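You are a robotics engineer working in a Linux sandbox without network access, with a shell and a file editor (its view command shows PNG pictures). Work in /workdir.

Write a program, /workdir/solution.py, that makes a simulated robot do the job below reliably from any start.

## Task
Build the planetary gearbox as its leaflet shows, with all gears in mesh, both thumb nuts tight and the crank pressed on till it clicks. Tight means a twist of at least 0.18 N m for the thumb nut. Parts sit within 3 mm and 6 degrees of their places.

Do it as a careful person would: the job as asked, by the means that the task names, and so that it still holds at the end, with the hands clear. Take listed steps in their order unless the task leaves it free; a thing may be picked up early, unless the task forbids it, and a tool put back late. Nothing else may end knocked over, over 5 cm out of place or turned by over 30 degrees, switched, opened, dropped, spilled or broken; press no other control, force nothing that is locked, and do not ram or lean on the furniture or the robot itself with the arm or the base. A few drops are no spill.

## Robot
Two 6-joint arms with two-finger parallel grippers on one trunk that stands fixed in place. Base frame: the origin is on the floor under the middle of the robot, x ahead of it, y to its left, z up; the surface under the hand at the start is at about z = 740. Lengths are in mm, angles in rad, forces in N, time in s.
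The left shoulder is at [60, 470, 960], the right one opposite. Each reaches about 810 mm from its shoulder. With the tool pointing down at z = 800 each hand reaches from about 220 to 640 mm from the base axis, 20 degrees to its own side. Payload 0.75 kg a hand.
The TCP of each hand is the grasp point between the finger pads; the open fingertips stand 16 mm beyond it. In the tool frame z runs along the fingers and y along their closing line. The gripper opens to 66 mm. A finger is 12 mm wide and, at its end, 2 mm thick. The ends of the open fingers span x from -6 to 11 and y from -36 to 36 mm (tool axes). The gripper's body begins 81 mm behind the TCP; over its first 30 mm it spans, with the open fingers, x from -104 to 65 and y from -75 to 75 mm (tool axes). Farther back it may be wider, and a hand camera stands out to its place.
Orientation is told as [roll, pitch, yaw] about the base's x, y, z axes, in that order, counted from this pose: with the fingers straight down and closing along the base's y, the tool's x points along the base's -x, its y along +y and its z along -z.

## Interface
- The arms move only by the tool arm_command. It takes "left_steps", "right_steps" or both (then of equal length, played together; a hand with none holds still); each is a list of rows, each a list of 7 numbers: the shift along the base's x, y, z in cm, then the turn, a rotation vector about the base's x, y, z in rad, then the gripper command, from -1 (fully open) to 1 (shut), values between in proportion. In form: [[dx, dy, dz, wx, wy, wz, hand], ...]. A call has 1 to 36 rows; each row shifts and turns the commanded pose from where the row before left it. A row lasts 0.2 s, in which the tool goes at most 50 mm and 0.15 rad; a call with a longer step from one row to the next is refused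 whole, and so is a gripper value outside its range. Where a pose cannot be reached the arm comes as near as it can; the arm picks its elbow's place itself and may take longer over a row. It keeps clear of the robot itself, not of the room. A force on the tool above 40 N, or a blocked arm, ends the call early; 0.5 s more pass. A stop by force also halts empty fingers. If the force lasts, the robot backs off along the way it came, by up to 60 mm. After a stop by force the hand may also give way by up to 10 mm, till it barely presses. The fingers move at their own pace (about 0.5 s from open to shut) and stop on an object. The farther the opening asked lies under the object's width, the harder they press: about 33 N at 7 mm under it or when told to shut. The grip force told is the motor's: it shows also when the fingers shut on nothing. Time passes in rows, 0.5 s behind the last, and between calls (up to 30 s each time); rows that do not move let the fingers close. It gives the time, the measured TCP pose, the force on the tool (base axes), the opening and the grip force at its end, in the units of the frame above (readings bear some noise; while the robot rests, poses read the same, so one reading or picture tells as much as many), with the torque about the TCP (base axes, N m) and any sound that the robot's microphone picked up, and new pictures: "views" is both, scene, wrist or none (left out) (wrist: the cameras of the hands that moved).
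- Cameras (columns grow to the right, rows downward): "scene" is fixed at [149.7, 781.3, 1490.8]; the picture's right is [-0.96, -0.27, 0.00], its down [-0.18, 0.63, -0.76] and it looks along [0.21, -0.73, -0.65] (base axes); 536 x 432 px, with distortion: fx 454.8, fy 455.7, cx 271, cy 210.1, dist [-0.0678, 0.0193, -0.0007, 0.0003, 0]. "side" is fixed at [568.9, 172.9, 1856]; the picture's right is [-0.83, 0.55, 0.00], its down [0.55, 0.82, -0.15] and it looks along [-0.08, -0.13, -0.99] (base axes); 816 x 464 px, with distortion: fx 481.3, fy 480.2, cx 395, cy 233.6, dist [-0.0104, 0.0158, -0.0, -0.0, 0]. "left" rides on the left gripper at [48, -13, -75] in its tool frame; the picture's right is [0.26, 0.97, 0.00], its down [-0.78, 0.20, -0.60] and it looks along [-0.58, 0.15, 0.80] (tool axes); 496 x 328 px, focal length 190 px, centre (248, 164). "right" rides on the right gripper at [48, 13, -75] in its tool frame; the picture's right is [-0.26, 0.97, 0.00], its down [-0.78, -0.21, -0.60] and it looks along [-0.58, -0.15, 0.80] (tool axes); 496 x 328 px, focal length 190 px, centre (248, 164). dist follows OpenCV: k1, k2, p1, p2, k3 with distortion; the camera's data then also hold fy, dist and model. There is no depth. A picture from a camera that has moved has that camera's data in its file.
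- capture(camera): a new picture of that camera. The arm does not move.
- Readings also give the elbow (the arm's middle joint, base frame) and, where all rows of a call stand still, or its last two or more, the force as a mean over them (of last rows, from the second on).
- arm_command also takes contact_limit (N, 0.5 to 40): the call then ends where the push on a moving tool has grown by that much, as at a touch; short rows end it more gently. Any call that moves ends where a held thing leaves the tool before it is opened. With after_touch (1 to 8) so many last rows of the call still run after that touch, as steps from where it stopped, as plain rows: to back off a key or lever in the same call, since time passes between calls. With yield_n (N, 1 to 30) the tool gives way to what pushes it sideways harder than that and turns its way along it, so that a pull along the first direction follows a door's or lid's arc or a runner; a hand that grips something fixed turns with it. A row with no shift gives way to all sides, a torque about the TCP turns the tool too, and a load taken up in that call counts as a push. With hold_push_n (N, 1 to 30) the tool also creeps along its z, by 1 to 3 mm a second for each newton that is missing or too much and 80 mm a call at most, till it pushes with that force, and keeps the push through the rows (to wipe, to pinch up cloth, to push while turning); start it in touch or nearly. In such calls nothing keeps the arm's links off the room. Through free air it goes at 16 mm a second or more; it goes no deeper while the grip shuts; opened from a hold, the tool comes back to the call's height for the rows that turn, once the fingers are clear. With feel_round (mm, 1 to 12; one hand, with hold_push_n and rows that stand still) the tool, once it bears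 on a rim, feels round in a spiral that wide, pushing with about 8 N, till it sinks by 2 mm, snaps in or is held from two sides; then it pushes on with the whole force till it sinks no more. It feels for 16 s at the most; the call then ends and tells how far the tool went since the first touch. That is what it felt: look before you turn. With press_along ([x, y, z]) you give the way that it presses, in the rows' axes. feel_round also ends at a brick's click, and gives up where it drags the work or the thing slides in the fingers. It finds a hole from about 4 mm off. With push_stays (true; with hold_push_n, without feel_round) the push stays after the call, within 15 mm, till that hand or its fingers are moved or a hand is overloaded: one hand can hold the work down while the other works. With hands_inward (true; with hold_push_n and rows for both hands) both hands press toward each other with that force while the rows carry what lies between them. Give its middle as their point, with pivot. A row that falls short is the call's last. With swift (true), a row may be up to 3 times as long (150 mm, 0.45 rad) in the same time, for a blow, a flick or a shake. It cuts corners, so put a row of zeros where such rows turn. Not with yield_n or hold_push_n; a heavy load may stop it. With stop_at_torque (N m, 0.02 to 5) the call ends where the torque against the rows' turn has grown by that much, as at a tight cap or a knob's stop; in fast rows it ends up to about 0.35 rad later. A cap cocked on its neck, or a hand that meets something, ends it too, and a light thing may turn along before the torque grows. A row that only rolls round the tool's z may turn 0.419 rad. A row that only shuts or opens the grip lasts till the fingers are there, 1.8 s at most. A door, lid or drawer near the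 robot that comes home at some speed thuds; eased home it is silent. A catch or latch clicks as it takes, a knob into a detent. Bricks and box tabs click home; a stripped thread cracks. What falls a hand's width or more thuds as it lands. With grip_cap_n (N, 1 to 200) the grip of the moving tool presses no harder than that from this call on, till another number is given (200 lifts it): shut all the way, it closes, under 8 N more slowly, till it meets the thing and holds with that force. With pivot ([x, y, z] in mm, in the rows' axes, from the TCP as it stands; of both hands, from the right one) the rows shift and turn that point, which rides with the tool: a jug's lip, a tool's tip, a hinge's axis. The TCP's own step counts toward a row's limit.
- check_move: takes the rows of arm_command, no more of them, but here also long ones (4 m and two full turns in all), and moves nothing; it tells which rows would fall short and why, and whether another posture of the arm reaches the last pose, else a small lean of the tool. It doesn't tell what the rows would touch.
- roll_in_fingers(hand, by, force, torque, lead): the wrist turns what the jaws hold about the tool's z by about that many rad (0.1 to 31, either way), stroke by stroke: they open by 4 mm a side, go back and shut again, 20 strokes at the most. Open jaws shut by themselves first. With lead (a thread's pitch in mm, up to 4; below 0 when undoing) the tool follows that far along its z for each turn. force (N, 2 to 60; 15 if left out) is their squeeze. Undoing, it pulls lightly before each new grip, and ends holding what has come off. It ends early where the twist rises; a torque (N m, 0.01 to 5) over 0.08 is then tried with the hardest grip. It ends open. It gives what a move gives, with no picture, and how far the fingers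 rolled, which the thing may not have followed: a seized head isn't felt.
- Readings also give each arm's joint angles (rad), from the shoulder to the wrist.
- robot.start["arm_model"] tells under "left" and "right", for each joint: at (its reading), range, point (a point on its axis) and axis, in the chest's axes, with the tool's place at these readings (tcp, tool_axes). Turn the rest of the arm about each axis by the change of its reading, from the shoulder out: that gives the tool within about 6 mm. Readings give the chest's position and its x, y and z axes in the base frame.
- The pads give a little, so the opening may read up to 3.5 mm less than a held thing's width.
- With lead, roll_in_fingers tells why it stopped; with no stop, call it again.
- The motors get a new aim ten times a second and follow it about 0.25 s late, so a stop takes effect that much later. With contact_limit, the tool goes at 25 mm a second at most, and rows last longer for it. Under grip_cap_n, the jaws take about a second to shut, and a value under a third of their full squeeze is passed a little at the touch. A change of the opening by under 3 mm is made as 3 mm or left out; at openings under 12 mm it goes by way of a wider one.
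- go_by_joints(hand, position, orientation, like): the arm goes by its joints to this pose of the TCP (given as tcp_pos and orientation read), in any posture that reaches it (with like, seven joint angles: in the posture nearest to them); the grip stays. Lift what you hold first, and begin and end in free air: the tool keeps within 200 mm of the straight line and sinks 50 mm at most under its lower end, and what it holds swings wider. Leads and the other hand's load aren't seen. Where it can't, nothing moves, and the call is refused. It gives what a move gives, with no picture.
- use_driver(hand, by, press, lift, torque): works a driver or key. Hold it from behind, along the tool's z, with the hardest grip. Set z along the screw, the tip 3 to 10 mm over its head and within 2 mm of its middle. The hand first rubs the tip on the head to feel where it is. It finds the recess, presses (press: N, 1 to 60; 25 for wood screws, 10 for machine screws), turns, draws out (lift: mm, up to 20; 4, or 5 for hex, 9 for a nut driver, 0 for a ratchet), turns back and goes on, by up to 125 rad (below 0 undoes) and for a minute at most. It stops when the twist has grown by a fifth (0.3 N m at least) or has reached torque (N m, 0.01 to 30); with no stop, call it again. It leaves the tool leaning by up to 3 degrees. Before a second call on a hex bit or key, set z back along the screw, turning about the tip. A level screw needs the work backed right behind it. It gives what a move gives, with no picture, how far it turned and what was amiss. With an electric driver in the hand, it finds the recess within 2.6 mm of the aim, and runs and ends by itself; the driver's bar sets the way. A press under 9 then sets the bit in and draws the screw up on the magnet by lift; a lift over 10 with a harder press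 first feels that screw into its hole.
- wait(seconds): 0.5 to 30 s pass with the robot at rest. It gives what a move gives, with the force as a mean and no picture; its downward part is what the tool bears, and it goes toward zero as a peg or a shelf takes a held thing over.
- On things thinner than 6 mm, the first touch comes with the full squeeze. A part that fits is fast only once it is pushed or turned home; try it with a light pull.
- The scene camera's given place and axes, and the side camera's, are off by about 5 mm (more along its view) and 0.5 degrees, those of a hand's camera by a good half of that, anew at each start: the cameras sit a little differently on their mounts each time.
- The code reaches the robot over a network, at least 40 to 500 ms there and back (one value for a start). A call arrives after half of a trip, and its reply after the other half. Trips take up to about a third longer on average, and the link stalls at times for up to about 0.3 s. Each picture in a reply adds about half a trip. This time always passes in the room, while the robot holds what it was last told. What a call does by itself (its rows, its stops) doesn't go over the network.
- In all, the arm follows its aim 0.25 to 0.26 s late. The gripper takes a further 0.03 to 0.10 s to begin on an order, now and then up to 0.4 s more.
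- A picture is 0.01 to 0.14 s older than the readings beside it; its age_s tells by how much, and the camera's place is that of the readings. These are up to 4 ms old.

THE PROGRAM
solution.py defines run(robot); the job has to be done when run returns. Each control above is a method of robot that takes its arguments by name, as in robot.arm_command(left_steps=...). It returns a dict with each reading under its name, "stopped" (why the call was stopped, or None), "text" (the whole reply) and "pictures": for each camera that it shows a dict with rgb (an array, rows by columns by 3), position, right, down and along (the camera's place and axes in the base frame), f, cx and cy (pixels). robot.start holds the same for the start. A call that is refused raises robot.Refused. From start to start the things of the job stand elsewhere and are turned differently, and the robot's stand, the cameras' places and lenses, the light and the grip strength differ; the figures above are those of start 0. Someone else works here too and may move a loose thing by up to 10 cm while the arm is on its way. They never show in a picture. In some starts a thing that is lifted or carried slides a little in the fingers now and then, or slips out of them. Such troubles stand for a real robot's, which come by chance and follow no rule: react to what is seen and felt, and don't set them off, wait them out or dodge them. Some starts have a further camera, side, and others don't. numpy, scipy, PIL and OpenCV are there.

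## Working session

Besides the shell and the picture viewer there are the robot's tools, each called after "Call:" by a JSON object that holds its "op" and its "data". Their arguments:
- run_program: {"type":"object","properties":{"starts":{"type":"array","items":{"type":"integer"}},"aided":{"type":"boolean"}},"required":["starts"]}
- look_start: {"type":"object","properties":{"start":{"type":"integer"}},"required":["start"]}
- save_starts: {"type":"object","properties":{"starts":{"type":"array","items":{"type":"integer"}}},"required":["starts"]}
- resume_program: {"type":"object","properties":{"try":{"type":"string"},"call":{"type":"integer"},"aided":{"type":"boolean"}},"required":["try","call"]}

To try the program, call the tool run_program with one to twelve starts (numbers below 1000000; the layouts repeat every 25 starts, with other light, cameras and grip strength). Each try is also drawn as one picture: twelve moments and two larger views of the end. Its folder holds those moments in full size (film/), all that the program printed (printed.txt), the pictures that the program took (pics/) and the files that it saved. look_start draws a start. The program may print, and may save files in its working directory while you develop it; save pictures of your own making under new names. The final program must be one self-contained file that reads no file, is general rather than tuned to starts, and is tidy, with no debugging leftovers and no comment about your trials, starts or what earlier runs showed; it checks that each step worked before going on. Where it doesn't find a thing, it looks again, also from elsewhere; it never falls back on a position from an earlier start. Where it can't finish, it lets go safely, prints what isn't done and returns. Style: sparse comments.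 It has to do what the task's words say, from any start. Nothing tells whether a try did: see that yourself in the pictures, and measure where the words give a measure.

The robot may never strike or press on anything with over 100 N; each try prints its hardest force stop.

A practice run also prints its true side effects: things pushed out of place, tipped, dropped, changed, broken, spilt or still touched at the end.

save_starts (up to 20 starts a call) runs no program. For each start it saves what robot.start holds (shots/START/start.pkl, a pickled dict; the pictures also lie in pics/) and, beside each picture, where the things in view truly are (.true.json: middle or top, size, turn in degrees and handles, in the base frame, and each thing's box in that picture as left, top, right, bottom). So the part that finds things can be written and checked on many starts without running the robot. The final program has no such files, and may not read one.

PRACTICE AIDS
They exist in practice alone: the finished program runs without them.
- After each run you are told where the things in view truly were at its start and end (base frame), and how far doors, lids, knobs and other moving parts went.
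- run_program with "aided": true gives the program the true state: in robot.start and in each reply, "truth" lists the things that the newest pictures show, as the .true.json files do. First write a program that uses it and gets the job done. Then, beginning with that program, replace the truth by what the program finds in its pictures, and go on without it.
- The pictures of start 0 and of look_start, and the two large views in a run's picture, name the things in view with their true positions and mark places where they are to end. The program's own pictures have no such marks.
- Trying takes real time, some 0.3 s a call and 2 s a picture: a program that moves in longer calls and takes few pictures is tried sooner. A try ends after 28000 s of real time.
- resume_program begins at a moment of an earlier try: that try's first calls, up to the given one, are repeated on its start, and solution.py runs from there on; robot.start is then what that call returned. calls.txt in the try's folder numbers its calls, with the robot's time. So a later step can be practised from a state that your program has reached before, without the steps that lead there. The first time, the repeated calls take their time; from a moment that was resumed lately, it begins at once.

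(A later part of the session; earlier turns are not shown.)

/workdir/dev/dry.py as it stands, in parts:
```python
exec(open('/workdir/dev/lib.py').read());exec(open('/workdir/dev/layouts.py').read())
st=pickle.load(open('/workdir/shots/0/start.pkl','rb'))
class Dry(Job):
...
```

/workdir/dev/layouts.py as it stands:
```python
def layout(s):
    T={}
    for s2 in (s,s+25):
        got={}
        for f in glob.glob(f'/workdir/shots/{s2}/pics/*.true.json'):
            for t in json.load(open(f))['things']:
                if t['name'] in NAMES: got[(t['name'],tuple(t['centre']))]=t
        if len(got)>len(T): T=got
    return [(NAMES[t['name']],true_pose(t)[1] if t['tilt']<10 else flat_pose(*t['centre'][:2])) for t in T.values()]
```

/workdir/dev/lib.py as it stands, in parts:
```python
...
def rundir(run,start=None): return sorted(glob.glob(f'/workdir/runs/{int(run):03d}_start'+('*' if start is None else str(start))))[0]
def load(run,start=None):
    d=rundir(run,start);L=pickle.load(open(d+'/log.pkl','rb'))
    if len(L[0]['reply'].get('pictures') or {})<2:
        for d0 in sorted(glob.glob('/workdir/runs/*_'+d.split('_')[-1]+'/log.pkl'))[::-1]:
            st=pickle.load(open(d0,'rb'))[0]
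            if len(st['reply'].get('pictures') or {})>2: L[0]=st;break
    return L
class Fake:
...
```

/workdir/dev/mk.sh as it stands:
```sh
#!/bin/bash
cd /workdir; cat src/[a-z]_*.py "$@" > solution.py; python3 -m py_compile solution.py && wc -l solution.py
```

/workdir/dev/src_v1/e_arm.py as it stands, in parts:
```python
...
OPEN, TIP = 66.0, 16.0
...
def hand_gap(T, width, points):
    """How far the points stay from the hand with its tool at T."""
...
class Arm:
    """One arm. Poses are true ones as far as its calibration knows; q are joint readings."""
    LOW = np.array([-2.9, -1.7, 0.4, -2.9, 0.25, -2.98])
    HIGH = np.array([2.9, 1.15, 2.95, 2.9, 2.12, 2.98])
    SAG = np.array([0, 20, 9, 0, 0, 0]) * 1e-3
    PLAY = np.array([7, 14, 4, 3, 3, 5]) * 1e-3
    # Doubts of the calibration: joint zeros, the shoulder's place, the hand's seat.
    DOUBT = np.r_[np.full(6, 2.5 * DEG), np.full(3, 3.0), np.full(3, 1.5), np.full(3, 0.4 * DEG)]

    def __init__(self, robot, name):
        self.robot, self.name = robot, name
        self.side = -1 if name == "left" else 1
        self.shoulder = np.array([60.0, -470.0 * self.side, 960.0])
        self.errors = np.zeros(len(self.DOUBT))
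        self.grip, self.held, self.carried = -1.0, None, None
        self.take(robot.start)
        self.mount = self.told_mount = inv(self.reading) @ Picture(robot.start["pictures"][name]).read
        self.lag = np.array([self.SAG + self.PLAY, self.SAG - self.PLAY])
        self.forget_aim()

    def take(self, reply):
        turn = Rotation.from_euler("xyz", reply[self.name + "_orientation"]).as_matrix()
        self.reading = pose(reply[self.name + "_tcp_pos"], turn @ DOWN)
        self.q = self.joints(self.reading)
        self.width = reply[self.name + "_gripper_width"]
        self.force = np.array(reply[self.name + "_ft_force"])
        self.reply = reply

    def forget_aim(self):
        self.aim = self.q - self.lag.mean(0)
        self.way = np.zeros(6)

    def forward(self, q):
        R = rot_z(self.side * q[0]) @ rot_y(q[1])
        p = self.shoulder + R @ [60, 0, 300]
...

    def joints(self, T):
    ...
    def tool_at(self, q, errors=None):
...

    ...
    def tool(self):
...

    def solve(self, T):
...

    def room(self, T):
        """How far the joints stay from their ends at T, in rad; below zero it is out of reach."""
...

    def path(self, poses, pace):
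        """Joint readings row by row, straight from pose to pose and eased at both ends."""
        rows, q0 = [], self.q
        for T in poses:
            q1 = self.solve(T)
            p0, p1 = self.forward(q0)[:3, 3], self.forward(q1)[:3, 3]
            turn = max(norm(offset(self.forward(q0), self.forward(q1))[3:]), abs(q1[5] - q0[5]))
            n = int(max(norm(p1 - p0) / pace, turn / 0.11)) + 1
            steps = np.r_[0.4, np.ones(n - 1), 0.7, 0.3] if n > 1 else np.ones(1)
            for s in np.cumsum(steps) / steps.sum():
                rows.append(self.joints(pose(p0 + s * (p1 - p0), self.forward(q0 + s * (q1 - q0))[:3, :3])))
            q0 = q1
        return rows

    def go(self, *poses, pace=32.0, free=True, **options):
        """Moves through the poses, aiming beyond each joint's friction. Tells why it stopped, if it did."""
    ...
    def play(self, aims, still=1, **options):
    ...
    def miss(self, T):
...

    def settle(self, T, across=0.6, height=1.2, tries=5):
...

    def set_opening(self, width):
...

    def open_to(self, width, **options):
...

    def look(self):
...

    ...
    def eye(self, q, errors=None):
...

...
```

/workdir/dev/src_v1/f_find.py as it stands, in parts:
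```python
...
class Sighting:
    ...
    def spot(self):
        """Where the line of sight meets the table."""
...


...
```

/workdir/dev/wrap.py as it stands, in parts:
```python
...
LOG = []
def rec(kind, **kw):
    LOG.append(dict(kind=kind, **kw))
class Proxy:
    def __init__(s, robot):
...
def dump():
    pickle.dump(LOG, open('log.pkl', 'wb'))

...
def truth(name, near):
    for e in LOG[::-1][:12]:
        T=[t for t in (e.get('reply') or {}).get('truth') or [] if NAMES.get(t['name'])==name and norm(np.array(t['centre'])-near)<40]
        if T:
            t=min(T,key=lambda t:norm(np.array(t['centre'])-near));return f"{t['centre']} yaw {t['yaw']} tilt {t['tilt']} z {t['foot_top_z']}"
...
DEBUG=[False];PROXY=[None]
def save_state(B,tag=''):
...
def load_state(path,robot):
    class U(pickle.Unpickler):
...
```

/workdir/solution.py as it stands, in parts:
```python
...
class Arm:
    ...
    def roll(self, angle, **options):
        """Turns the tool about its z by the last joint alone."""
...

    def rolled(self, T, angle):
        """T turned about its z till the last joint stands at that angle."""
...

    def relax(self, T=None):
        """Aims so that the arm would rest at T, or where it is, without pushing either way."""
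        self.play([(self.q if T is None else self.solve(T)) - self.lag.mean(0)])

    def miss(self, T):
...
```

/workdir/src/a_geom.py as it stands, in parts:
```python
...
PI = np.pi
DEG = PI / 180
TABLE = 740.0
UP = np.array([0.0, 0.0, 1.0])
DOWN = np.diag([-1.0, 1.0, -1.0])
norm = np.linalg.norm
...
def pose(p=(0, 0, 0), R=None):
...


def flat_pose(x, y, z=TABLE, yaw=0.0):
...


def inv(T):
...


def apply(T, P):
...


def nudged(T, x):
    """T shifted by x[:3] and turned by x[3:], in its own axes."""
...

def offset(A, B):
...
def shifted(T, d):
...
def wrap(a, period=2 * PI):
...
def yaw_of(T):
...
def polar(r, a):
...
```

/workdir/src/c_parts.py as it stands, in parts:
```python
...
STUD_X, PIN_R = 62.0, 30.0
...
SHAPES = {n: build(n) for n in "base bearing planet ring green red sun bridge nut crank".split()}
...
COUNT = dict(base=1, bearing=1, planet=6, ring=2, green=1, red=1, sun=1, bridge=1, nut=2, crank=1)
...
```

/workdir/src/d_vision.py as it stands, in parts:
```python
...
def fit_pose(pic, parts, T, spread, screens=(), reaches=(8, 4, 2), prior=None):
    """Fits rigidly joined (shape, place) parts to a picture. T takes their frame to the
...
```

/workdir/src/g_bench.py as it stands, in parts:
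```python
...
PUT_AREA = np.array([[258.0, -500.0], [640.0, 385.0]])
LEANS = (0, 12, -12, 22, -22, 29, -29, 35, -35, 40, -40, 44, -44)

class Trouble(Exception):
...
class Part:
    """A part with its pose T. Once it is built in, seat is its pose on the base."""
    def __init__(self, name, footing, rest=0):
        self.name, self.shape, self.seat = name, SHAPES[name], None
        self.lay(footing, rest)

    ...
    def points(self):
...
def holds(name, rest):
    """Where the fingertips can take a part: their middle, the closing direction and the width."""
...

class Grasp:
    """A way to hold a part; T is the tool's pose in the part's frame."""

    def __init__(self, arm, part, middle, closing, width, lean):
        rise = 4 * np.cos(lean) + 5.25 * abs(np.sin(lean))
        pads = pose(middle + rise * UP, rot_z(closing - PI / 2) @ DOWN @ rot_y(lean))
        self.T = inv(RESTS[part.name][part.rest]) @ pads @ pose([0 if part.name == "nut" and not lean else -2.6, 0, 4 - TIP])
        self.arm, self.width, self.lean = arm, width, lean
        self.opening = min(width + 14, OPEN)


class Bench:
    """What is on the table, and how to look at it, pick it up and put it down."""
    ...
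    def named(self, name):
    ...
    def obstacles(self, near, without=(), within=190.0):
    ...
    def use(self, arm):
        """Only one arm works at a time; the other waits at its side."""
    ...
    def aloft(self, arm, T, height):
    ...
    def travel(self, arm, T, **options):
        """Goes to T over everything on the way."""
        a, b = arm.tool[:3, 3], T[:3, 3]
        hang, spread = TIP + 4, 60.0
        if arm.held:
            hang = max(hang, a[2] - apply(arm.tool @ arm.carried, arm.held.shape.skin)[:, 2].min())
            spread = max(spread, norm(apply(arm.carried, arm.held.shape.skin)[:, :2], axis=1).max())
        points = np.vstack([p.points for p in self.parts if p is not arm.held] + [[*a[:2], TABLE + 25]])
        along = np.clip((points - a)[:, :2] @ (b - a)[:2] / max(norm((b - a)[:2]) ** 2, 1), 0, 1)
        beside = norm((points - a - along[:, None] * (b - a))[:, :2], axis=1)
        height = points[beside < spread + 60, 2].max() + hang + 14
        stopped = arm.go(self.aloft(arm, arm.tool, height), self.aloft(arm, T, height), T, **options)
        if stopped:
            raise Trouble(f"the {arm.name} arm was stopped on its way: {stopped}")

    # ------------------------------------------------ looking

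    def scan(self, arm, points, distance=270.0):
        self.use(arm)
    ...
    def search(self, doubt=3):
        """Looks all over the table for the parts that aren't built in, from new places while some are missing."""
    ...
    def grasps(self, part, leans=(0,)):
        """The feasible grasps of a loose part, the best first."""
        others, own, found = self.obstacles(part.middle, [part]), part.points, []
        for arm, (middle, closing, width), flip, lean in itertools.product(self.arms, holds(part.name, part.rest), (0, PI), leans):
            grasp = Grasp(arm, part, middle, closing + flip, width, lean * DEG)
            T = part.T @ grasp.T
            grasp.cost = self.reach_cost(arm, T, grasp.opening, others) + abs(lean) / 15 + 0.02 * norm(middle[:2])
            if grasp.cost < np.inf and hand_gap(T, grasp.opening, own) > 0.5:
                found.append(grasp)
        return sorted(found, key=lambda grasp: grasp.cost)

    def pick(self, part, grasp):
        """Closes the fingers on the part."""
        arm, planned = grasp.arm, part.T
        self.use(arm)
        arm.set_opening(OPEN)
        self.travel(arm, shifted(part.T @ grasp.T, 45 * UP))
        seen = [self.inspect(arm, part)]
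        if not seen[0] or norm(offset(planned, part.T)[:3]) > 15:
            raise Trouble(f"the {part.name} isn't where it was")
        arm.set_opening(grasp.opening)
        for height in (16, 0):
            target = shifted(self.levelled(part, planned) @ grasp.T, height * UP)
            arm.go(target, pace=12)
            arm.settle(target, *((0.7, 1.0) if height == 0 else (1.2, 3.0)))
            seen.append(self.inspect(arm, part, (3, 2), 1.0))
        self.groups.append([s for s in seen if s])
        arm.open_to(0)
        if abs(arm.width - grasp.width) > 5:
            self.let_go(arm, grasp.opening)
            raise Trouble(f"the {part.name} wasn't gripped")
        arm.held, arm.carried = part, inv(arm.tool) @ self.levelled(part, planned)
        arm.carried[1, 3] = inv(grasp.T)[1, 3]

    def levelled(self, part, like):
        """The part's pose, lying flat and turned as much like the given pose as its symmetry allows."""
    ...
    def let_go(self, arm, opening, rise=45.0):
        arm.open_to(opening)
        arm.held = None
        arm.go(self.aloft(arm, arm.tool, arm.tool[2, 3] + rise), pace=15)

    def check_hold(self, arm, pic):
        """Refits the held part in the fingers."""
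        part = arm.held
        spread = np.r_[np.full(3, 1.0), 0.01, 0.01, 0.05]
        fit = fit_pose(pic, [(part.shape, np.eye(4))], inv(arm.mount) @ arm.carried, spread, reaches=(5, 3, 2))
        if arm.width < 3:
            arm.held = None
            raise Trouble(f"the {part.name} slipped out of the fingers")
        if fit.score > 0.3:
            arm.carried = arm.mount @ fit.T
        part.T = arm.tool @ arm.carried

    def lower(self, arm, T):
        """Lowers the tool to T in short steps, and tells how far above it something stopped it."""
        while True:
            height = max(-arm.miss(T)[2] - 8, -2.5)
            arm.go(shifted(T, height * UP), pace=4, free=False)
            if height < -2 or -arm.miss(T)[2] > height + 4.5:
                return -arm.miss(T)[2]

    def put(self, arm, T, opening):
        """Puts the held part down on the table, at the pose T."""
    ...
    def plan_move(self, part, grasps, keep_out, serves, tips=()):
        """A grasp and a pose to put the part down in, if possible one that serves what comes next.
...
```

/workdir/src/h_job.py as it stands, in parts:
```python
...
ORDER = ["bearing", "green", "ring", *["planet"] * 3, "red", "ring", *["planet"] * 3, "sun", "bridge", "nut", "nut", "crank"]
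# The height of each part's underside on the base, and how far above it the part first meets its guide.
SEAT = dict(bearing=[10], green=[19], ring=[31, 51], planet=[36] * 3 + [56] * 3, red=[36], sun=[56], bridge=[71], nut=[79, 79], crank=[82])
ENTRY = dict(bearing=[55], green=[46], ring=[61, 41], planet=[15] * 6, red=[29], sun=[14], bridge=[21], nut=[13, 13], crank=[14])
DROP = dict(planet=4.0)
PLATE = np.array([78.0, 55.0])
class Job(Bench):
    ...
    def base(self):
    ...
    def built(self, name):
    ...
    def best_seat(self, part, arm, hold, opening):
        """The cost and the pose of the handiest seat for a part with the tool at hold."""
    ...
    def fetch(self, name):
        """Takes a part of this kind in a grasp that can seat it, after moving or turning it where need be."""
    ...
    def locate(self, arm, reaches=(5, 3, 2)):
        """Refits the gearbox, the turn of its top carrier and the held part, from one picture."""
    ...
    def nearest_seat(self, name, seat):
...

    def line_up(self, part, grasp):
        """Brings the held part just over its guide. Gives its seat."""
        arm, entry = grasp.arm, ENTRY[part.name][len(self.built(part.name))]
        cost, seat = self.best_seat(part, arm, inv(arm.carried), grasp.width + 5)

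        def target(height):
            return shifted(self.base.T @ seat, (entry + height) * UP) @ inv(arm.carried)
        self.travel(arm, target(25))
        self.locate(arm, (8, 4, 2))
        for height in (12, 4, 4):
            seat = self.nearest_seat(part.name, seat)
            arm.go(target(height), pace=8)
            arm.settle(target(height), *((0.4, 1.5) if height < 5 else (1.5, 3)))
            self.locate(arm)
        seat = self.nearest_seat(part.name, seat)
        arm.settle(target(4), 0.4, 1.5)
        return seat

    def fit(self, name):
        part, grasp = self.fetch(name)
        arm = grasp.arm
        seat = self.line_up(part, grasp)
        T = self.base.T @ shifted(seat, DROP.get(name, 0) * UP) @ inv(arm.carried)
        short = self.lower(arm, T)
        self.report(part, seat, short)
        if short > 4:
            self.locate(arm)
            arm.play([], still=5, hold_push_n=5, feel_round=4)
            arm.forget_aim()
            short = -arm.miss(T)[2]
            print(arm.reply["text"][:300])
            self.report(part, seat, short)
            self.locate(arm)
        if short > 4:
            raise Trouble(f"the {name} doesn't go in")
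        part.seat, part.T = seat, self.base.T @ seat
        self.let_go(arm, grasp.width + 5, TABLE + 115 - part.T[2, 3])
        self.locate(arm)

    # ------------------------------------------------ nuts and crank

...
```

```bash
cd /workdir && cp -r src dev/src_v2 && python3 - <<'E'
import re
def sub(path,a,b,cnt=1):
    s=open(path).read();assert a in s,(path,a);open(path,'w').write(s.replace(a,b,cnt))
p='src/e_arm.py'
sub(p,'''    PLAY = np.array([7, 14, 4, 3, 3, 5]) * 1e-3
''','''    PLAY = np.array([7, 14, 4, 3, 3, 5]) * 1e-3
    STIFFNESS = np.array([150, 200, 170, 100, 150, 10])
''')
sub(p,'''        self.grip, self.held, self.carried = -1.0, None, None
''','''        self.grip, self.held, self.carried, self.gripped, self.clicked = -1.0, None, None, None, False
''')
sub(p,'''        self.reply = reply

''','''        self.clicked |= any(sound in str(reply.get("heard")) for sound in ("snap", "click"))
        self.reply = reply

''')
sub(p,'''    def relax(self, T=None):
        """Aims so that the arm would rest at T, or where it is, without pushing either way."""
        self.play([(self.q if T is None else self.solve(T)) - self.lag.mean(0)])
''','''    def rest(self, T=None, push=0.0):
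        """Aims so that the arm would rest at T, or where it is, pushing straight down with that force."""
        q = self.q if T is None else self.solve(T)
        lever = np.array([self.forward(q + step)[2, 3] for step in 1e-3 * np.eye(6)]) - self.forward(q)[2, 3]
        return self.play([q - self.lag.mean(0) - push * lever / self.STIFFNESS], still=2)
''')
p='src/g_bench.py'
sub(p,'''        height = points[beside < spread + 60, 2].max() + hang + 14
        stopped''','''        height = points[beside < spread + 60, 2].max() + hang + 14
        for _ in range(6):
            start, end = (arm.solve(self.aloft(arm, U, height)) for U in (arm.tool, T))
            way = [arm.tool_at(q) for q in arm.straight(start, end, np.linspace(0, 1, 14)[1:-1])]
            if all(hand_gap(U, OPEN, self.obstacles(U[:3, 3], [arm.held])) > 6 for U in way):
                break
            height += 15
        stopped''')
sub('src/e_arm.py','''            for s in np.cumsum(steps) / steps.sum():
                rows.append(self.joints(pose(p0 + s * (p1 - p0), self.forward(q0 + s * (q1 - q0))[:3, :3])))
''','''            rows += self.straight(q0, q1, np.cumsum(steps) / steps.sum())
''')
sub('src/e_arm.py','''    def path(self, poses, pace):''','''    def straight(self, q0, q1, shares):
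        p0, p1 = self.forward(q0)[:3, 3], self.forward(q1)[:3, 3]
        return [self.joints(pose(p0 + s * (p1 - p0), self.forward(q0 + s * (q1 - q0))[:3, :3])) for s in shares]

    def path(self, poses, pace):''')
sub('src/e_arm.py','''            p0, p1 = self.forward(q0)[:3, 3], self.forward(q1)[:3, 3]
            turn = max(norm(offset(self.forward(q0), self.forward(q1))[3:]), abs(q1[5] - q0[5]))
            n = int(max(norm(p1 - p0) / pace, turn / 0.11)) + 1
''','''            move = offset(self.forward(q0), self.forward(q1))
            n = int(max(norm(move[:3]) / pace, norm(move[3:]) / 0.11, abs(q1[5] - q0[5]) / 0.11)) + 1
''')
sub(p,'''        arm.carried[1, 3] = inv(grasp.T)[1, 3]
''','''        arm.carried[1, 3] = inv(grasp.T)[1, 3]
        arm.gripped = arm.carried
''')
sub(p,'''        arm.open_to(opening)
        arm.held = None
        arm.go(self.aloft''','''        arm.rest()
        arm.open_to(opening)
        arm.held = None
        arm.go(self.aloft''')
s=open(p).read()
i=s.index('    def check_hold');j=s.index('    def lower(')
s=s[:i]+'''    def check_hold(self, arm, pic):
        """Refits the held part in the fingers, where it may have slid or swung."""
        part, pads = arm.held, pose([2.6, 0, TIP - 4])
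        if arm.width < 3:
            arm.held = None
            raise Trouble(f"the {part.name} slipped out of the fingers")
        held, T = [(part.shape, inv(pads) @ arm.gripped)], inv(arm.mount) @ pads
        fit = fit_pose(pic, held, T, [1, 1, 1, 0.01, 0.01, 0.04], reaches=(5, 3, 2))
        slid = max((fit_pose(pic, held, nudged(T, [x, 0, z, 0, swing, 0]), [4, 1, 4, 0.02, 0.15, 0.05], prior=T)
                    for x, z, swing in ((0, 0, 0), (-3, 0, 0), (3, 0, 0), (0, 4, 0), (0, 0, 0.2), (0, 0, -0.2))), key=lambda f: f.score)
        if slid.score > max(fit.score + 0.1, 0.4):
            arm.carried = arm.gripped = arm.mount @ slid.T @ held[0][1]
        elif fit.score > 0.3:
            arm.carried = arm.mount @ fit.T @ held[0][1]
        part.T = arm.tool @ arm.carried

'''+s[j:]
s+='''
    def set_down(self, arm):
        """Puts whatever the hand holds on a free spot."""
        part = arm.held
        grasp = Grasp(arm, part, np.zeros(3), 0.0, arm.width, 0.0)
        grasp.T = inv(arm.carried)
        self.put(arm, self.plan_move(part, [grasp], (), self.grasps)[1], grasp.opening)
'''
s=s.replace('''        self.arm, self.width, self.lean = arm, width, lean
''','''        self.arm, self.width, self.lean, self.cost = arm, width, lean, 0.0
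''')
open(p,'w').write(s)

p='src/h_job.py'
s=open(p).read()
s=s.replace('crank=[82])','crank=[81])').replace('crank=[14])','crank=[12])')
s=s.replace('DROP = dict(planet=4.0)','# How far above its seat a part is let go.\nDROP = dict(planet=4.0, nut=6.0, crank=1.0)')
i=s.index('    def line_up')
s=s[:i]+'''    def line_up(self, part, grasp):
        """Brings the held part just over its guide. Gives its seat."""
        arm, entry = grasp.arm, ENTRY[part.name][len(self.built(part.name))]
        seat = self.best_seat(part, arm, inv(arm.carried), grasp.width + 5)[1]

        def target(height):
            return shifted(self.base.T @ seat, (entry + height) * UP) @ inv(arm.carried)
        self.travel(arm, self.aloft(arm, target(25), TABLE + 125))
        self.locate(arm, (8, 4, 2))
        for height in (12, 4, 4):
            seat = self.nearest_seat(part.name, seat)
            arm.go(target(height), pace=8)
            arm.settle(target(height), *((0.4, 1.5) if height < 5 else (1.5, 3)))
            self.locate(arm)
        seat = self.nearest_seat(part.name, seat)
        arm.settle(target(4), 0.4, 1.5)
        return seat

    def insert(self, part, grasp):
        """Lowers the held part to its seat, feeling for the way where it catches. Gives that seat."""
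        arm = grasp.arm
        for _ in range(3):
            seat = self.line_up(part, grasp)
            T = self.base.T @ shifted(seat, DROP.get(part.name, 0) * UP) @ inv(arm.carried)
            if self.lower(arm, T) > 4:
                arm.play([], still=5, hold_push_n=5, feel_round=4)
                arm.forget_aim()
            if -arm.miss(T)[2] < 4:
                return seat
        raise Trouble(f"the {part.name} doesn't go in")

    def standing_off(self, arm, part):
        """How high a built part is seen to stand over its seat."""
        pic = arm.look()
        back = inv(pic.eye)
        screens = [(shape, back @ T) for shape, T in self.screens(part.middle, [part])]
        fits = [fit_pose(pic, [(part.shape, np.eye(4))], back @ shifted(part.T, z * UP), [0.7, 0.7, 4, 0.03, 0.03, 0.15], screens, (5, 3, 2))
                for z in (0, 6, 13)]
        return (pic.eye @ max(fits, key=lambda fit: fit.score).T)[2, 3] - part.T[2, 3]

    def fit(self, name):
        part, grasp = self.fetch(name)
        arm = grasp.arm
        part.seat = self.insert(part, grasp)
        part.T = self.base.T @ part.seat
        self.let_go(arm, grasp.width + 5, TABLE + 115 - part.T[2, 3])
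        self.locate(arm)
        self.standing_off(arm, part)

    # ------------------------------------------------ nuts and crank

    def handiest_arm(self, T):
        arm = max(self.arms, key=lambda arm: min(arm.room(arm.rolled(shifted(T, z * UP), 0)) for z in (0, 25)) + 0.1 * (arm is self.active))
        self.use(arm)
        return arm

    def screw_down(self):
        """Turns the last nut down its stud, stroke by stroke, till it is tight."""
        nut = self.built("nut")[-1] if len(self.built("nut")) < 2 else min(self.built("nut"), key=lambda nut: nut.tight)

        def over_nut(height):
            return pose(apply(self.base.T, [*nut.seat[:2, 3], 87 + TIP + height]), DOWN)
        arm, drags, peaks, stopped = self.handiest_arm(over_nut(0)), [], [0, 0], None
        arm.set_opening(39)
        self.travel(arm, arm.rolled(over_nut(25), 0))
        self.locate(arm)
        for _ in range(20):
            arm.go(arm.rolled(over_nut(4), -2.5))
            drags.append(-arm.twist)
            self.locate(arm)
            arm.settle(arm.rolled(over_nut(0), -2.5))
            arm.rest(arm.rolled(over_nut(0), -2.5))
            arm.open_to(0)
            if abs(arm.width - 24.5) > 4:
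                self.let_go(arm, 39)
                raise Trouble("the nut wasn't gripped")
            if stopped:
                peaks.append(self.tighten(arm, np.mean(drags)))
                if peaks[-1] > 0.24 or min(peaks[-3:]) > 0.2:
                    nut.tight = True
                    self.let_go(arm, 39)
                    return
            if not stopped or peaks[-1] < 0.12:
                stopped = arm.roll(2.5 - arm.side * arm.q[5], still=0, stop_at_torque=0.12)
            self.let_go(arm, 39, 4)
        raise Trouble("the nut doesn't get tight")

    @staticmethod
    def tighten(arm, drag):
        """Turns on in small steps. Gives the most twist that the nut took."""
        peak = 0.0
        for step in range(30):
            arm.roll(0.03, still=2)
            twist = arm.twist - drag
            peak = max(peak, twist)
            if peak > 0.27 or twist < peak - 0.12 or (step > 5 and peak < 0.08):
                break
        return peak

    def press_crank(self):
        """Presses on the hub with a fingertip on either side of the shaft, till it clicks."""
        crank = self.built("crank")[0]

        def over_hub(height):
            return crank.T @ pose([0, 0, 12.5 + height], DOWN) @ pose([-2.6, 0, -TIP])
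        arm = self.active if self.active.room(over_hub(20)) > 0.02 else self.handiest_arm(over_hub(0))
        arm.set_opening(17)
        self.travel(arm, over_hub(20))
        for height in (8, 4, 3):
            self.locate(arm)
            arm.settle(over_hub(height), 0.5, 1.5)
        arm.clicked = False
        self.lower(arm, over_hub(0))
        for push in range(8, 44, 3):
            if arm.clicked or arm.rest(over_hub(0), push):
                break
        arm.rest(over_hub(0))
        arm.go(over_hub(30), pace=10)
        if not arm.clicked:
            raise Trouble("the crank didn't click")

    # ------------------------------------------------ the whole job

    def steps(self):
        yield "placing the base", self.bring_base
        for name in ORDER:
            yield f"the {name}", functools.partial(self.fit, name)
            if name == "nut":
                yield "tightening a nut", self.screw_down
        yield "pressing the crank on", self.press_crank

    def free_hands(self):
        for arm in self.arms:
            if arm.held:
                self.set_down(arm)

    def attempt(self, step):
        """Does a step; after a trouble it frees the hands, looks at the table anew and tries again."""
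        for tries in range(5):
            try:
                if tries:
                    self.free_hands()
                    self.search()
                return step()
            except (Trouble, self.robot.Refused) as error:
                trouble = error
        raise Trouble(trouble)

    def retire(self):
        for action in (self.free_hands, *(functools.partial(self.park, arm) for arm in self.arms)):
            try:
                action()
            except (Trouble, self.robot.Refused) as trouble:
                print(f"While clearing the hands: {trouble}.")


def run(robot):
    job = Job(robot)
    to_do = [("finding the parts", job.survey), *job.steps()]
    try:
        while to_do:
            job.attempt(to_do[0][1])
            del to_do[0]
    except Trouble as trouble:
        print(f"Stopped because {trouble}. Not done: {', '.join(what for what, _ in to_do)}.")
    job.retire()
'''
s=s.replace('''        nut = self.built("nut")[-1] if len(self.built("nut")) < 2 else min(self.built("nut"), key=lambda nut: nut.tight)
''','''        nut = next(nut for nut in self.built("nut") if not nut.tight)
''').replace('Turns the last nut','Turns the loose nut')
open(p,'w').write(s)
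sub('src/g_bench.py','''        self.name, self.shape, self.seat = name, SHAPES[name], None
''','''        self.name, self.shape, self.seat, self.tight = name, SHAPES[name], None, False
''')
E
dev/mk.sh; timeout 500 python3 dev/dry.py 1 3 17 24 4 6
```

```text
1644 solution.py
1 17 2s (brR) [baser-22 -160] FAIL there is no way to move the bearing
3 17 2s (brR) [baser-22 -130] FAIL there is no way to move the bearing
17 17 5s (reR) (plL) [basel0 -130] (beL-22) beL (grR-44) grR riL plL plR plR reR riL plR plR!4+5 plR!4+5 suR brL nuL FAIL there is no way to move the nut
24 17 4s (beR) (plL-12) (brL) [basel-44 -160] beR FAIL there is no way to move the green
4 17 6s (suL) (brL) [baser-22 -140] beL (grR-29) grR riL plR plR plR reR riL!6+5 plR (plR-12) plR (plR-40) plR suL brL nuL nuL FAIL there is no way to move the crank
6 17 28s (plR) (brL) [basel-12 20] (beL-35) beL grR riL plR plR plR (reR-40) reR riL plR plR (plR-12) plR suR brL nuL nuL FAIL there is no way to move the crank
```

```bash
cd /workdir && cat > /tmp/d.py <<'E'
exec(open('/workdir/dev/dry.py').read().split("if __name__")[0])
import collections
# leaflets and far parts in all layouts
for k in range(25):
    leaf=None
    for s in (k,k+25):
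        for f in glob.glob(f'/workdir/shots/{s}/pics/*.true.json'):
            for t in json.load(open(f))['things']:
                if 'leaflet' in t['name']: leaf=t
    far=[(n,T[:2,3].round().astype(int).tolist(),int(min(norm(T[:2,3]-[60,470]),norm(T[:2,3]-[60,-470])))) for n,T in layout(k)]
    print(k,leaf and (leaf['centre'][:2],leaf['yaw']),[f for f in far if f[2]>690])
E
timeout 300 python3 /tmp/d.py
```

```text
0 None []
1 None [('bearing', [652, -61], 719)]
2 None []
3 None [('bearing', [652, -77], 710)]
4 None [('planet', [730, -280], 696)]
5 None [('planet', [635, -69], 701)]
6 None []
7 None [('red', [601, 35], 694)]
8 None []
9 None [('red', [609, -46], 693)]
10 None [('planet', [644, -65], 710)]
11 None []
12 None []
13 None [('nut', [612, 24], 709)]
14 None []
15 None []
16 None []
17 None [('nut', [636, 47], 714)]
18 None [('nut', [618, 34], 708)]
19 None []
20 None []
21 None []
22 None [('sun', [733, -291], 696)]
23 None []
24 None [('base', [617, 36], 706), ('green', [753, -321], 708), ('planet', [691, -169], 699)]
```

```bash
cd /workdir && cat > /tmp/d.py <<'E'
exec(open('/workdir/dev/dry.py').read().split("if __name__")[0])
for k,name in ((1,'bearing'),(17,'nut'),(24,'green')):
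    B=Dry(Fake(st));B.parts=[Part(n,T) for n,T in layout(k) if n!='crank']
    B.leaflet=apply(flat_pose(735,0),[[0.55*z-3,y,z] for y in np.arange(-220,221,8) for z in np.arange(0,270,12)])
    part=max(B.named(name),key=lambda p:p.T[0,3]);others=B.obstacles(part.middle,[part]);rows=[]
    for arm,(m,c,w),flip,lean in itertools.product(B.arms,holds(name,0),(0,PI),(35,-35,40,-40,44,-44,48,-48,54,-54)):
        g=Grasp(arm,part,m,c+flip,w,lean*DEG);T=part.T@g.T
        r=min(arm.room(T),arm.room(shifted(T,45*UP)))
        if r>-0.02: rows.append((arm.name,lean,round((c+flip)/DEG),round(r,2),round(hand_gap(T,g.opening,others),1),round(hand_gap(shifted(T,45*UP),OPEN,others),1),round(hand_gap(T,g.opening,part.points),1)))
    print(k,name,part.T[:2,3],len(B.grasps(part,LEANS)),rows[:14])
E
timeout 300 python3 /tmp/d.py | sed 's/np.float64//g'
```

```text
1 bearing [652. -61.] 0 [('right', 48, 60, (-0.02), (-18.9), (15.0), (-18.9)), ('right', 54, 60, (-0.0), (-33.5), (9.1), (-33.5)), ('right', -54, 240, (-0.01), (-5.6), (15.0), (-0.3)), ('right', -44, 255, (-0.02), (9.9), (15.0), (6.8)), ('right', -48, 255, (0.01), (8.9), (15.0), (6.8)), ('right', 48, 90, (-0.01), (-18.9), (15.0), (-18.9)), ('right', 54, 90, (0.0), (-33.5), (11.5), (-33.5)), ('right', -48, 270, (-0.02), (11.2), (15.0), (6.8)), ('right', -54, 270, (-0.0), (-0.3), (15.0), (-0.3))]
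17 nut [636.  47.] 0 [('left', -44, 75, (-0.02), (15.0), (15.0), (6.9)), ('left', -48, 75, (0.01), (11.7), (15.0), (6.9)), ('left', -54, 75, (0.02), (2.2), (13.9), (2.2)), ('left', 44, 255, (-0.01), (-6.6), (15.0), (-6.6)), ('left', 48, 255, (0.01), (-16.4), (15.0), (-16.4)), ('left', 54, 255, (0.02), (-31.0), (11.0), (-31.0)), ('left', -44, 90, (0.01), (15.0), (15.0), (6.9)), ('left', -48, 90, (0.04), (11.6), (15.0), (6.9)), ('left', -44, 105, (-0.02), (6.5), (15.0), (6.9)), ('left', -48, 105, (0.01), (0.0), (15.0), (6.9)), ('left', -54, 105, (0.02), (-1.4), (15.0), (2.2)), ('left', 44, 285, (-0.01), (-16.0), (-2.9), (-6.6)), ('left', 48, 285, (0.01), (-16.4), (-11.7), (-16.4)), ('left', 54, 285, (0.02), (-31.0), (-16.0), (-31.0))]
24 green [ 752.69 -320.61] 0 [('right', 48, 0, (-0.02), (-7.2), (15.0), (-7.2)), ('right', 54, 0, (-0.01), (-21.8), (15.0), (-21.8)), ('right', -54, 180, (-0.01), (11.4), (15.0), (1.2))]
```

```bash
cd /workdir && python3 - <<'E'
import pickle
st=pickle.load(open('shots/0/start.pkl','rb'))
m=st['arm_model']['right']
for k,v in m.items():
    if isinstance(v,list) and v and isinstance(v[0],dict):
        for j in v: print(j)
    else: print(k,v)
E
```

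```text
at [1.04266, 0.1391, 0.0, 1.30952, -0.00279, 1.71269, 1.04057]
range [[-3.05433, 3.05433], [-1.81514, 1.22173], [0.0, 0.0], [0.03491, 3.10669], [-3.05433, 3.05433], [-1.8326, 2.19911], [-3.05433, 3.05433]]
point [[60.0, -470.0, -48.1], [60.0, -470.0, 0.0], [60.0, -470.0, 0.0], [110.7, -383.1, 288.9], [210.7, -211.7, 313.2], [260.7, -126.0, 325.4], [260.0, -127.9, 220.7]]
axis [[0.0, 0.0, 1.0], [-0.8637, 0.504, 0.0], [0.0, 0.0, 0.0], [-0.8637, 0.504, 0.0], [0.5002, 0.8573, 0.1219], [-0.8635, 0.5043, -0.0028], [-0.0075, -0.0185, -0.9998]]
slides [False, False, False, False, False, False, False]
tcp [259.3, -129.7, 125.7]
tool_axes [[-1.0, -0.0008, 0.0068], [-0.0009, 0.9998, -0.0185], [-0.0067, -0.0185, -0.9998]]
```

```bash
cd /workdir && df -h . | tail -1; du -sh runs; ls runs/023_start13/pics | head -5; ls runs/014_start13/pics | head -5; du -sh runs/014_start13/pics runs/014_start13/log.pkl; ls runs/014_start13/pics | wc -l
```

```text
/dev/vda        252G  2.2G   79G   3% /
644M	runs
1072_left.json
1072_left.png
1075_right.json
1075_right.png
1077_right.json
000_left.json
000_left.png
000_right.json
000_right.png
000_scene.json
13M	runs/014_start13/pics
26M	runs/014_start13/log.pkl
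102
```

```bash
cd /workdir && python3 - <<'E'
def sub(path,a,b,cnt=1):
    s=open(path).read();assert a in s,(path,a);open(path,'w').write(s.replace(a,b,cnt))
sub('dev/wrap.py','''    LOG.append(dict(kind=kind, **kw))
''','''    if not OUT: OUT.append(open('log.pkl','wb'))
    LOG.append(dict(kind=kind, **kw));pickle.dump(LOG[-1],OUT[0]);del LOG[:-60]
OUT=[]
''')
sub('dev/wrap.py',"    pickle.dump(LOG, open('log.pkl', 'wb'))","    OUT[0].flush()")
sub('dev/wrap.py',"for e in LOG[::-1][:12]:","for e in LOG[::-1][:40]:")
sub('dev/lib.py',"def load(run,start=None):\n    d=rundir(run,start);L=pickle.load(open(d+'/log.pkl','rb'))","""def readlog(path,first=False):
    L=[];f=open(path,'rb')
    while True:
        try: e=pickle.load(f)
        except (EOFError,pickle.UnpicklingError): return L
        if isinstance(e,list): return e
        L.append(e)
        if first: return L
def load(run,start=None):
    d=rundir(run,start);L=readlog(d+'/log.pkl')""")
sub('dev/lib.py',"st=pickle.load(open(d0,'rb'))[0]","st=readlog(d0,True)[0]")
sub('src/e_arm.py','HIGH = np.array([2.9, 1.15,','HIGH = np.array([2.9, 1.21,')
p='src/g_bench.py'
sub(p,'44, -44)','44, -44, -48)')
sub(p,'''class Grasp:''','''def spare_holds(name):
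    """Holds that are only good for moving a part on the table: a carrier's pins."""
    pins = range(3) if name in ("green", "red") else ()
    return [(polar(PIN_R, k * 2 * PI / 3) + (SHAPES[name].high[2] - 10) * UP, a, 10.0) for k in pins for a in np.arange(0, 180, 20) * DEG]


class Grasp:''')
sub(p,'''        for arm, (middle, closing, width), flip, lean in itertools.product(self.arms, holds(part.name, part.rest), (0, PI), leans):
''','''        places = holds(part.name, part.rest) + (spare_holds(part.name) if leans == LEANS else [])
        for arm, (middle, closing, width), flip, lean in itertools.product(self.arms, places, (0, PI), leans):
''')
sub(p,"0.02 * norm(middle[:2])","0.04 * norm(middle[:2])")
E
cat > dev/t8.py <<'E'
def hook(cls,name,after=None,before=None):
    f=getattr(cls,name)
    def g(self,*a,**k):
        if before: before(self,*a,**k)
        r=f(self,*a,**k)
        if after: after(self,r,*a,**k)
        return r
    setattr(cls,name,g)
LINES=[];SHORT=[]
def note(*a,loud=False):
    s=f'[{PROXY[0].n}] '+' '.join(str(x) for x in a);LINES.append(s);rec('note',text=s,n=PROXY[0].n)
    open('notes.txt','a').write(s+'\n')
    if loud: SHORT.append(s)
def r1(x): return np.round(x,1)
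hook(Bench,'pick',lambda B,r,p,g:note('pick',p.name,g.arm.name,'lean',round(g.lean/DEG),'at',r1(p.T[:3,3]),'w',g.arm.width,'cost',r1(g.cost)))
hook(Bench,'put',lambda B,r,a,T,o:note('put',r1(T[:3,3])))
hook(Bench,'search',lambda B,r,*a:note('search',len(B.parts),[n for n in COUNT if len(B.named(n))!=COUNT[n]],loud=len(B.parts)!=17))
hook(Bench,'lower',lambda B,r,a,T:note('lower',a.held and a.held.name,'short',r1(r),'miss',r1(a.miss(T)[:2]),'F',a.force))
hook(Job,'insert',lambda B,r,p,g:note('inserted',p.name,r1((inv(B.base.T)@g.arm.tool@g.arm.carried)[:3,3]-r[:3,3])))
hook(Job,'standing_off',lambda B,r,a,p:note('stands',p.name,r1(r),truth(p.name,p.middle),loud=abs(r-6*(p.name=='nut'))>2.5))
_t=Job.tighten
def tighten(arm,drag):
    r=_t(arm,drag);note('tighten',round(r,2),'drag',round(drag,2));return r
Job.tighten=staticmethod(tighten)
_ch=Bench.check_hold
def check_hold(B,arm,pic):
    g=arm.gripped;_ch(B,arm,pic)
    if arm.gripped is not g: d=offset(pose([2.6,0,12]),arm.gripped@inv(g)@pose([2.6,0,12]));note('slid',arm.held.name,r1(d[:3]),r1(d[3:]/DEG),loud=True)
Bench.check_hold=check_hold
_play=Arm.play
def play(self,aims,still=1,**o):
    r=_play(self,aims,still,**o)
    if r and 'torque grew' not in r: note('STOP',r[:130],loud='feel_round' not in o)
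    if 'feel_round' in o: note('feel',[l for l in self.reply['text'].split('\n') if 'first touch' in l],r is None,loud=False);SHORT.append(f'[{PROXY[0].n}] feel '+self.held.name)
    if self.reply.get('heard'): note('heard',self.reply['heard'],self.force,loud=True)
    return r
Arm.play=play
_init=Trouble.__init__
Trouble.__init__=lambda s,m:(note('TROUBLE',m,loud=isinstance(m,str)),_init(s,m))[1]
FIRST=[0];RESUME=[None]
def run(robot):
    robot=PROXY[0]=Proxy(robot);rec('start',reply=robot.start)
    try:
        job=load_state(RESUME[0],robot) if RESUME[0] else Job(robot)
        if RESUME[0]: robot.n=int(RESUME[0].split('state')[-1][:-4]);DEBUG[0]=True
        to_do=[("finding the parts",job.survey),*job.steps()]
        try:
            for k in range(getattr(job,'k',0),len(to_do)):
                note('STEP',k,to_do[k][0]);job.attempt(to_do[k][1]);DEBUG[0]=True;job.k=k+1;save_state(job)
                if k==0: note('crank',[(p.rest,r1(p.T[:2,3]),round(yaw_of(p.T)/DEG)) for p in job.named('crank')],'leaflet',r1(job.leaflet[0]),r1(job.leaflet[-23]))
            SHORT.append('DONE')
        except Trouble as e: SHORT.append(f'FAILED at {to_do[k][0]}: {e}')
        job.retire()
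    finally:
        dump();print(' | '.join(SHORT)[-900:])
E
dev/mk.sh dev/wrap.py dev/t8.py; timeout 500 python3 dev/dry.py 1 3 17 24
```

```text
1777 solution.py
1 17 31s (brR) [baser-12 -160] (beR-48) beR grR riL plR plR plR reL riL plR (plR-12) plR (plR-22) plR suR brR nuL nuL (crR30) crR
3 17 32s (brR) [baser-12 -130] (beR-44) beR grR riL plR plR plR reR!4+4 riL plR plR (plR-22) plR suR brR nuL nuL (crR30) crR
17 17 31s (reR) (plL) [basel0 -130] (beL-22) beL (grR-22) grR riL plL plR plR reR riL plR plR plR suR brL nuL (nuL-44) nuL (crR-12) (crR30) crR
24 17 8s (beR) (plL-12) (brL) [basel-40 -160] beR (grR-29) grR riL plL plR plR reR riL!5+3 plR (plR-12) plR (plR-35) plR suR brL nuL (nuL-12) nuL (crR) (crR30) crR
```

Call:
{"op": "run_program", "data": {"starts": [1,2,3], "aided": true}}

```text
start 1: the program ran to its end; ended at 1327 s after 872 calls; force stops 0; side effects: none; picture: runs/030_start1/film.png
truly, at the start (base frame, mm): gearbox base middle [514.0, -29.0, 786.0], turned -152.0 degrees; thrust bearing middle [652.0, -61.0, 744.0], turned -131.0 degrees; pulley carrier middle [624.0, -482.0, 755.0], turned 166.0 degrees; geared carrier middle [331.0, 103.0, 756.0], turned -164.0 degrees; ring gear middle [586.0, 152.0, 750.0], turned -9.0 degrees; ring gear middle [349.0, 232.0, 750.0], turned -168.0 degrees; planet gear middle [632.0, -234.0, 747.0], turned 177.0 degrees; planet gear middle [670.0, -297.0, 747.0], turned -131.0 degrees; planet gear middle [296.0, -229.0, 747.0], turned 172.0 degrees; planet gear middle [429.0, -320.0, 747.0], turned 28.0 degrees; planet gear middle [501.0, -205.0, 747.0], turned 114.0 degrees; planet gear middle [575.0, -318.0, 747.0], turned -103.0 degrees; sun gear middle [303.0,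 -167.0, 758.0], turned 161.0 degrees; bridge bar middle [325.0, 10.0, 744.0], turned 3.0 degrees; thumb nut middle [561.0, 324.0, 747.0], turned 57.0 degrees; hand crank middle [421.0, -171.0, 750.0], turned 27.0 degrees
truly, at the end (base frame, mm): gearbox base middle [352.0, -2.0, 786.0], turned -150.0 degrees; thrust bearing middle [352.0, -2.0, 755.0], turned -164.0 degrees; pulley carrier middle [346.0, -6.0, 774.0], turned -145.0 degrees; geared carrier middle [436.0, 158.0, 756.0], turned -164.0 degrees; ring gear middle [352.0, -2.0, 781.0], turned 30.0 degrees; ring gear middle [349.0, 232.0, 750.0], turned -168.0 degrees; planet gear middle [632.0, -234.0, 747.0], turned 177.0 degrees; planet gear middle [670.0, -297.0, 747.0], turned -131.0 degrees; planet gear middle [296.0, -229.0, 747.0], turned 172.0 degrees; planet gear middle [378.0, -15.0, 783.0], turned 160.0 degrees; planet gear middle [426.0, -243.0, 747.0], turned 116.0 degrees; planet gear middle [575.0, -318.0, 747.0], turned -103.0 degrees; sun gear middle [303.0, -167.0, 758.0], turned 161.0 degrees; bridge bar middle [442.0, -408.0, 744.0], turned 3.0 degrees; thumb nut middle [477.0, 326.0, 747.0], turned -149.0 degrees; thumb nut middle [561.0, 324.0, 747.0], turned 57.0 degrees
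[159] slid bearing [ 4.9  0.3 -2.6] [ 0.4 -5.1  0. ] | [225] feel green | [305] feel planet | [410] TROUBLE the planet can't be taken to its seat | [556] TROUBLE the planet can't be taken to its seat | [600] TROUBLE the planet isn't where it was | [735] TROUBLE the planet can't be taken to its seat | [870] TROUBLE the planet can't be taken to its seat | FAILED at the planet: the planet can't be taken to its seat

start 2: the program ran to its end; ended at 1807 s after 1035 calls; force stops 1, the hardest at 40 N; side effects: none; picture: runs/030_start2/film.png
truly, at the start (base frame, mm): gearbox base middle [455.0, 68.0, 786.0], turned -93.0 degrees; thrust bearing middle [629.0, -109.0, 744.0], turned -57.0 degrees; pulley carrier middle [685.0, -182.0, 755.0], turned 7.0 degrees; geared carrier middle [355.0, -246.0, 756.0], turned 147.0 degrees; ring gear middle [556.0, 275.0, 750.0], turned 94.0 degrees; ring gear middle [379.0, 245.0, 750.0], turned 175.0 degrees; planet gear middle [584.0, 127.0, 747.0], turned -63.0 degrees; planet gear middle [498.0, -238.0, 747.0], turned -168.0 degrees; planet gear middle [555.0, -6.0, 747.0], turned 88.0 degrees; planet gear middle [612.0, -234.0, 747.0], turned 94.0 degrees; planet gear middle [320.0, -111.0, 747.0], turned 154.0 degrees; planet gear middle [544.0, -322.0, 747.0], turned -41.0 degrees; sun gear middle [285.0, 38.0, 758.0], turned -109.0 degrees; bridge bar middle [353.0, 81.0, 744.0], turned -94.0 degrees; thumb nut middle [446.0, 441.0, 747.0], turned -94.0 degrees; thumb nut middle [638.0, 164.0, 747.0], turned 8.0 degrees
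truly, at the end (base frame, mm): gearbox base middle [351.0, 1.0, 786.0], turned -160.0 degrees; thrust bearing middle [351.0, 1.0, 755.0], turned -64.0 degrees; pulley carrier middle [357.0, 3.0, 774.0], turned 23.0 degrees; geared carrier middle [355.0, -246.0, 756.0], turned 147.0 degrees; ring gear middle [556.0, 275.0, 750.0], turned 94.0 degrees; ring gear middle [350.0, 1.0, 781.0], turned -160.0 degrees; planet gear middle [584.0, 127.0, 747.0], turned -63.0 degrees; planet gear middle [326.0, 19.0, 783.0], turned -58.0 degrees; planet gear middle [555.0, -6.0, 747.0], turned 88.0 degrees; planet gear middle [612.0, -234.0, 747.0], turned 94.0 degrees; planet gear middle [343.0, -126.0, 747.0], turned 151.0 degrees; planet gear middle [544.0, -322.0, 747.0], turned -41.0 degrees; sun gear middle [319.0, 127.0, 758.0], turned -108.0 degrees; bridge bar middle [431.0, -368.0, 744.0], turned -94.0 degrees; thumb nut middle [446.0, 441.0, 747.0], turned -94.0 degrees; thumb nut middle [638.0, 164.0, 747.0], turned 8.0 degrees
[134] TROUBLE the bearing wasn't gripped | [194] slid bearing [ 0.5 -0.3 -6.6] [-0.  11.5  0. ] | [215] STOP stopped in row 1 (right hand): the force on the tool passed its limit at 40 N (the readings are from after the stop); the commande | [217] slid bearing [ 3.7 -0.3 -6.1] [ 0.6 -5.4 -0.1] | [324] slid ring [0.  0.2 0.4] [-0.2  0.3  2.6] | [484] TROUBLE the planet can't be taken to its seat | [616] TROUBLE the planet can't be taken to its seat | [759] TROUBLE the planet can't be taken to its seat | [896] TROUBLE the planet can't be taken to its seat | [1033] TROUBLE the planet can't be taken to its seat | FAILED at the planet: the planet can't be taken to its seat

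start 3: the program ran to its end; ended at 496 s after 261 calls; force stops 0; side effects: none; picture: runs/030_start3/film.png
truly, at the start (base frame, mm): gearbox base middle [481.0, -7.0, 786.0], turned -87.0 degrees; thrust bearing middle [652.0, -77.0, 744.0], turned 126.0 degrees; pulley carrier middle [409.0, -469.0, 755.0], turned -107.0 degrees; geared carrier middle [617.0, -233.0, 756.0], turned -65.0 degrees; ring gear middle [555.0, 165.0, 750.0], turned -87.0 degrees; ring gear middle [343.0, 189.0, 750.0], turned 115.0 degrees; planet gear middle [371.0, -168.0, 747.0], turned -107.0 degrees; planet gear middle [689.0, -380.0, 747.0], turned 170.0 degrees; planet gear middle [412.0, -337.0, 747.0], turned 88.0 degrees; planet gear middle [426.0, -258.0, 747.0], turned 85.0 degrees; planet gear middle [534.0, -187.0, 747.0], turned 17.0 degrees; planet gear middle [309.0, -234.0, 747.0], turned 114.0 degrees; sun gear middle [509.0, -350.0, 758.0], turned 19.0 degrees; bridge bar middle [310.0, 11.0, 744.0], turned -125.0 degrees; thumb nut middle [457.0, 288.0, 747.0], turned 37.0 degrees; thumb nut middle [564.0, 274.0, 747.0], turned 68.0 degrees
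truly, at the end (base frame, mm): gearbox base middle [343.0, 0.0, 786.0], turned -129.0 degrees; thrust bearing middle [582.0, -173.0, 744.0], turned -116.0 degrees; pulley carrier middle [409.0, -469.0, 755.0], turned -107.0 degrees; geared carrier middle [617.0, -237.0, 756.0], turned -67.0 degrees; ring gear middle [555.0, 165.0, 750.0], turned -87.0 degrees; ring gear middle [343.0, 189.0, 750.0], turned 115.0 degrees; planet gear middle [371.0, -168.0, 747.0], turned -107.0 degrees; planet gear middle [689.0, -380.0, 747.0], turned 170.0 degrees; planet gear middle [412.0, -337.0, 747.0], turned 88.0 degrees; planet gear middle [426.0, -258.0, 747.0], turned 85.0 degrees; planet gear middle [534.0, -187.0, 747.0], turned 17.0 degrees; planet gear middle [309.0, -234.0, 747.0], turned 114.0 degrees; sun gear middle [509.0, -350.0, 758.0], turned 19.0 degrees; bridge bar middle [334.0, -361.0, 744.0], turned -105.0 degrees; thumb nut middle [457.0, 288.0, 747.0], turned 37.0 degrees; thumb nut middle [564.0, 274.0, 747.0], turned 68.0 degrees
[110] STOP stopped in row 3 (right hand): the held thing left the tool; the commanded pose is now the measured one | [110] TROUBLE the right arm was stopped on its way: stopped in row 3 (right hand): the held thing left the tool; the commanded pose is now the measured one | [112] TROUBLE the bearing slipped out of the fingers | [170] TROUBLE the bearing wasn't gripped | [215] TROUBLE the bearing isn't where it was | [259] TROUBLE the bearing isn't where it was | FAILED at the bearing: the bearing isn't where it was
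```

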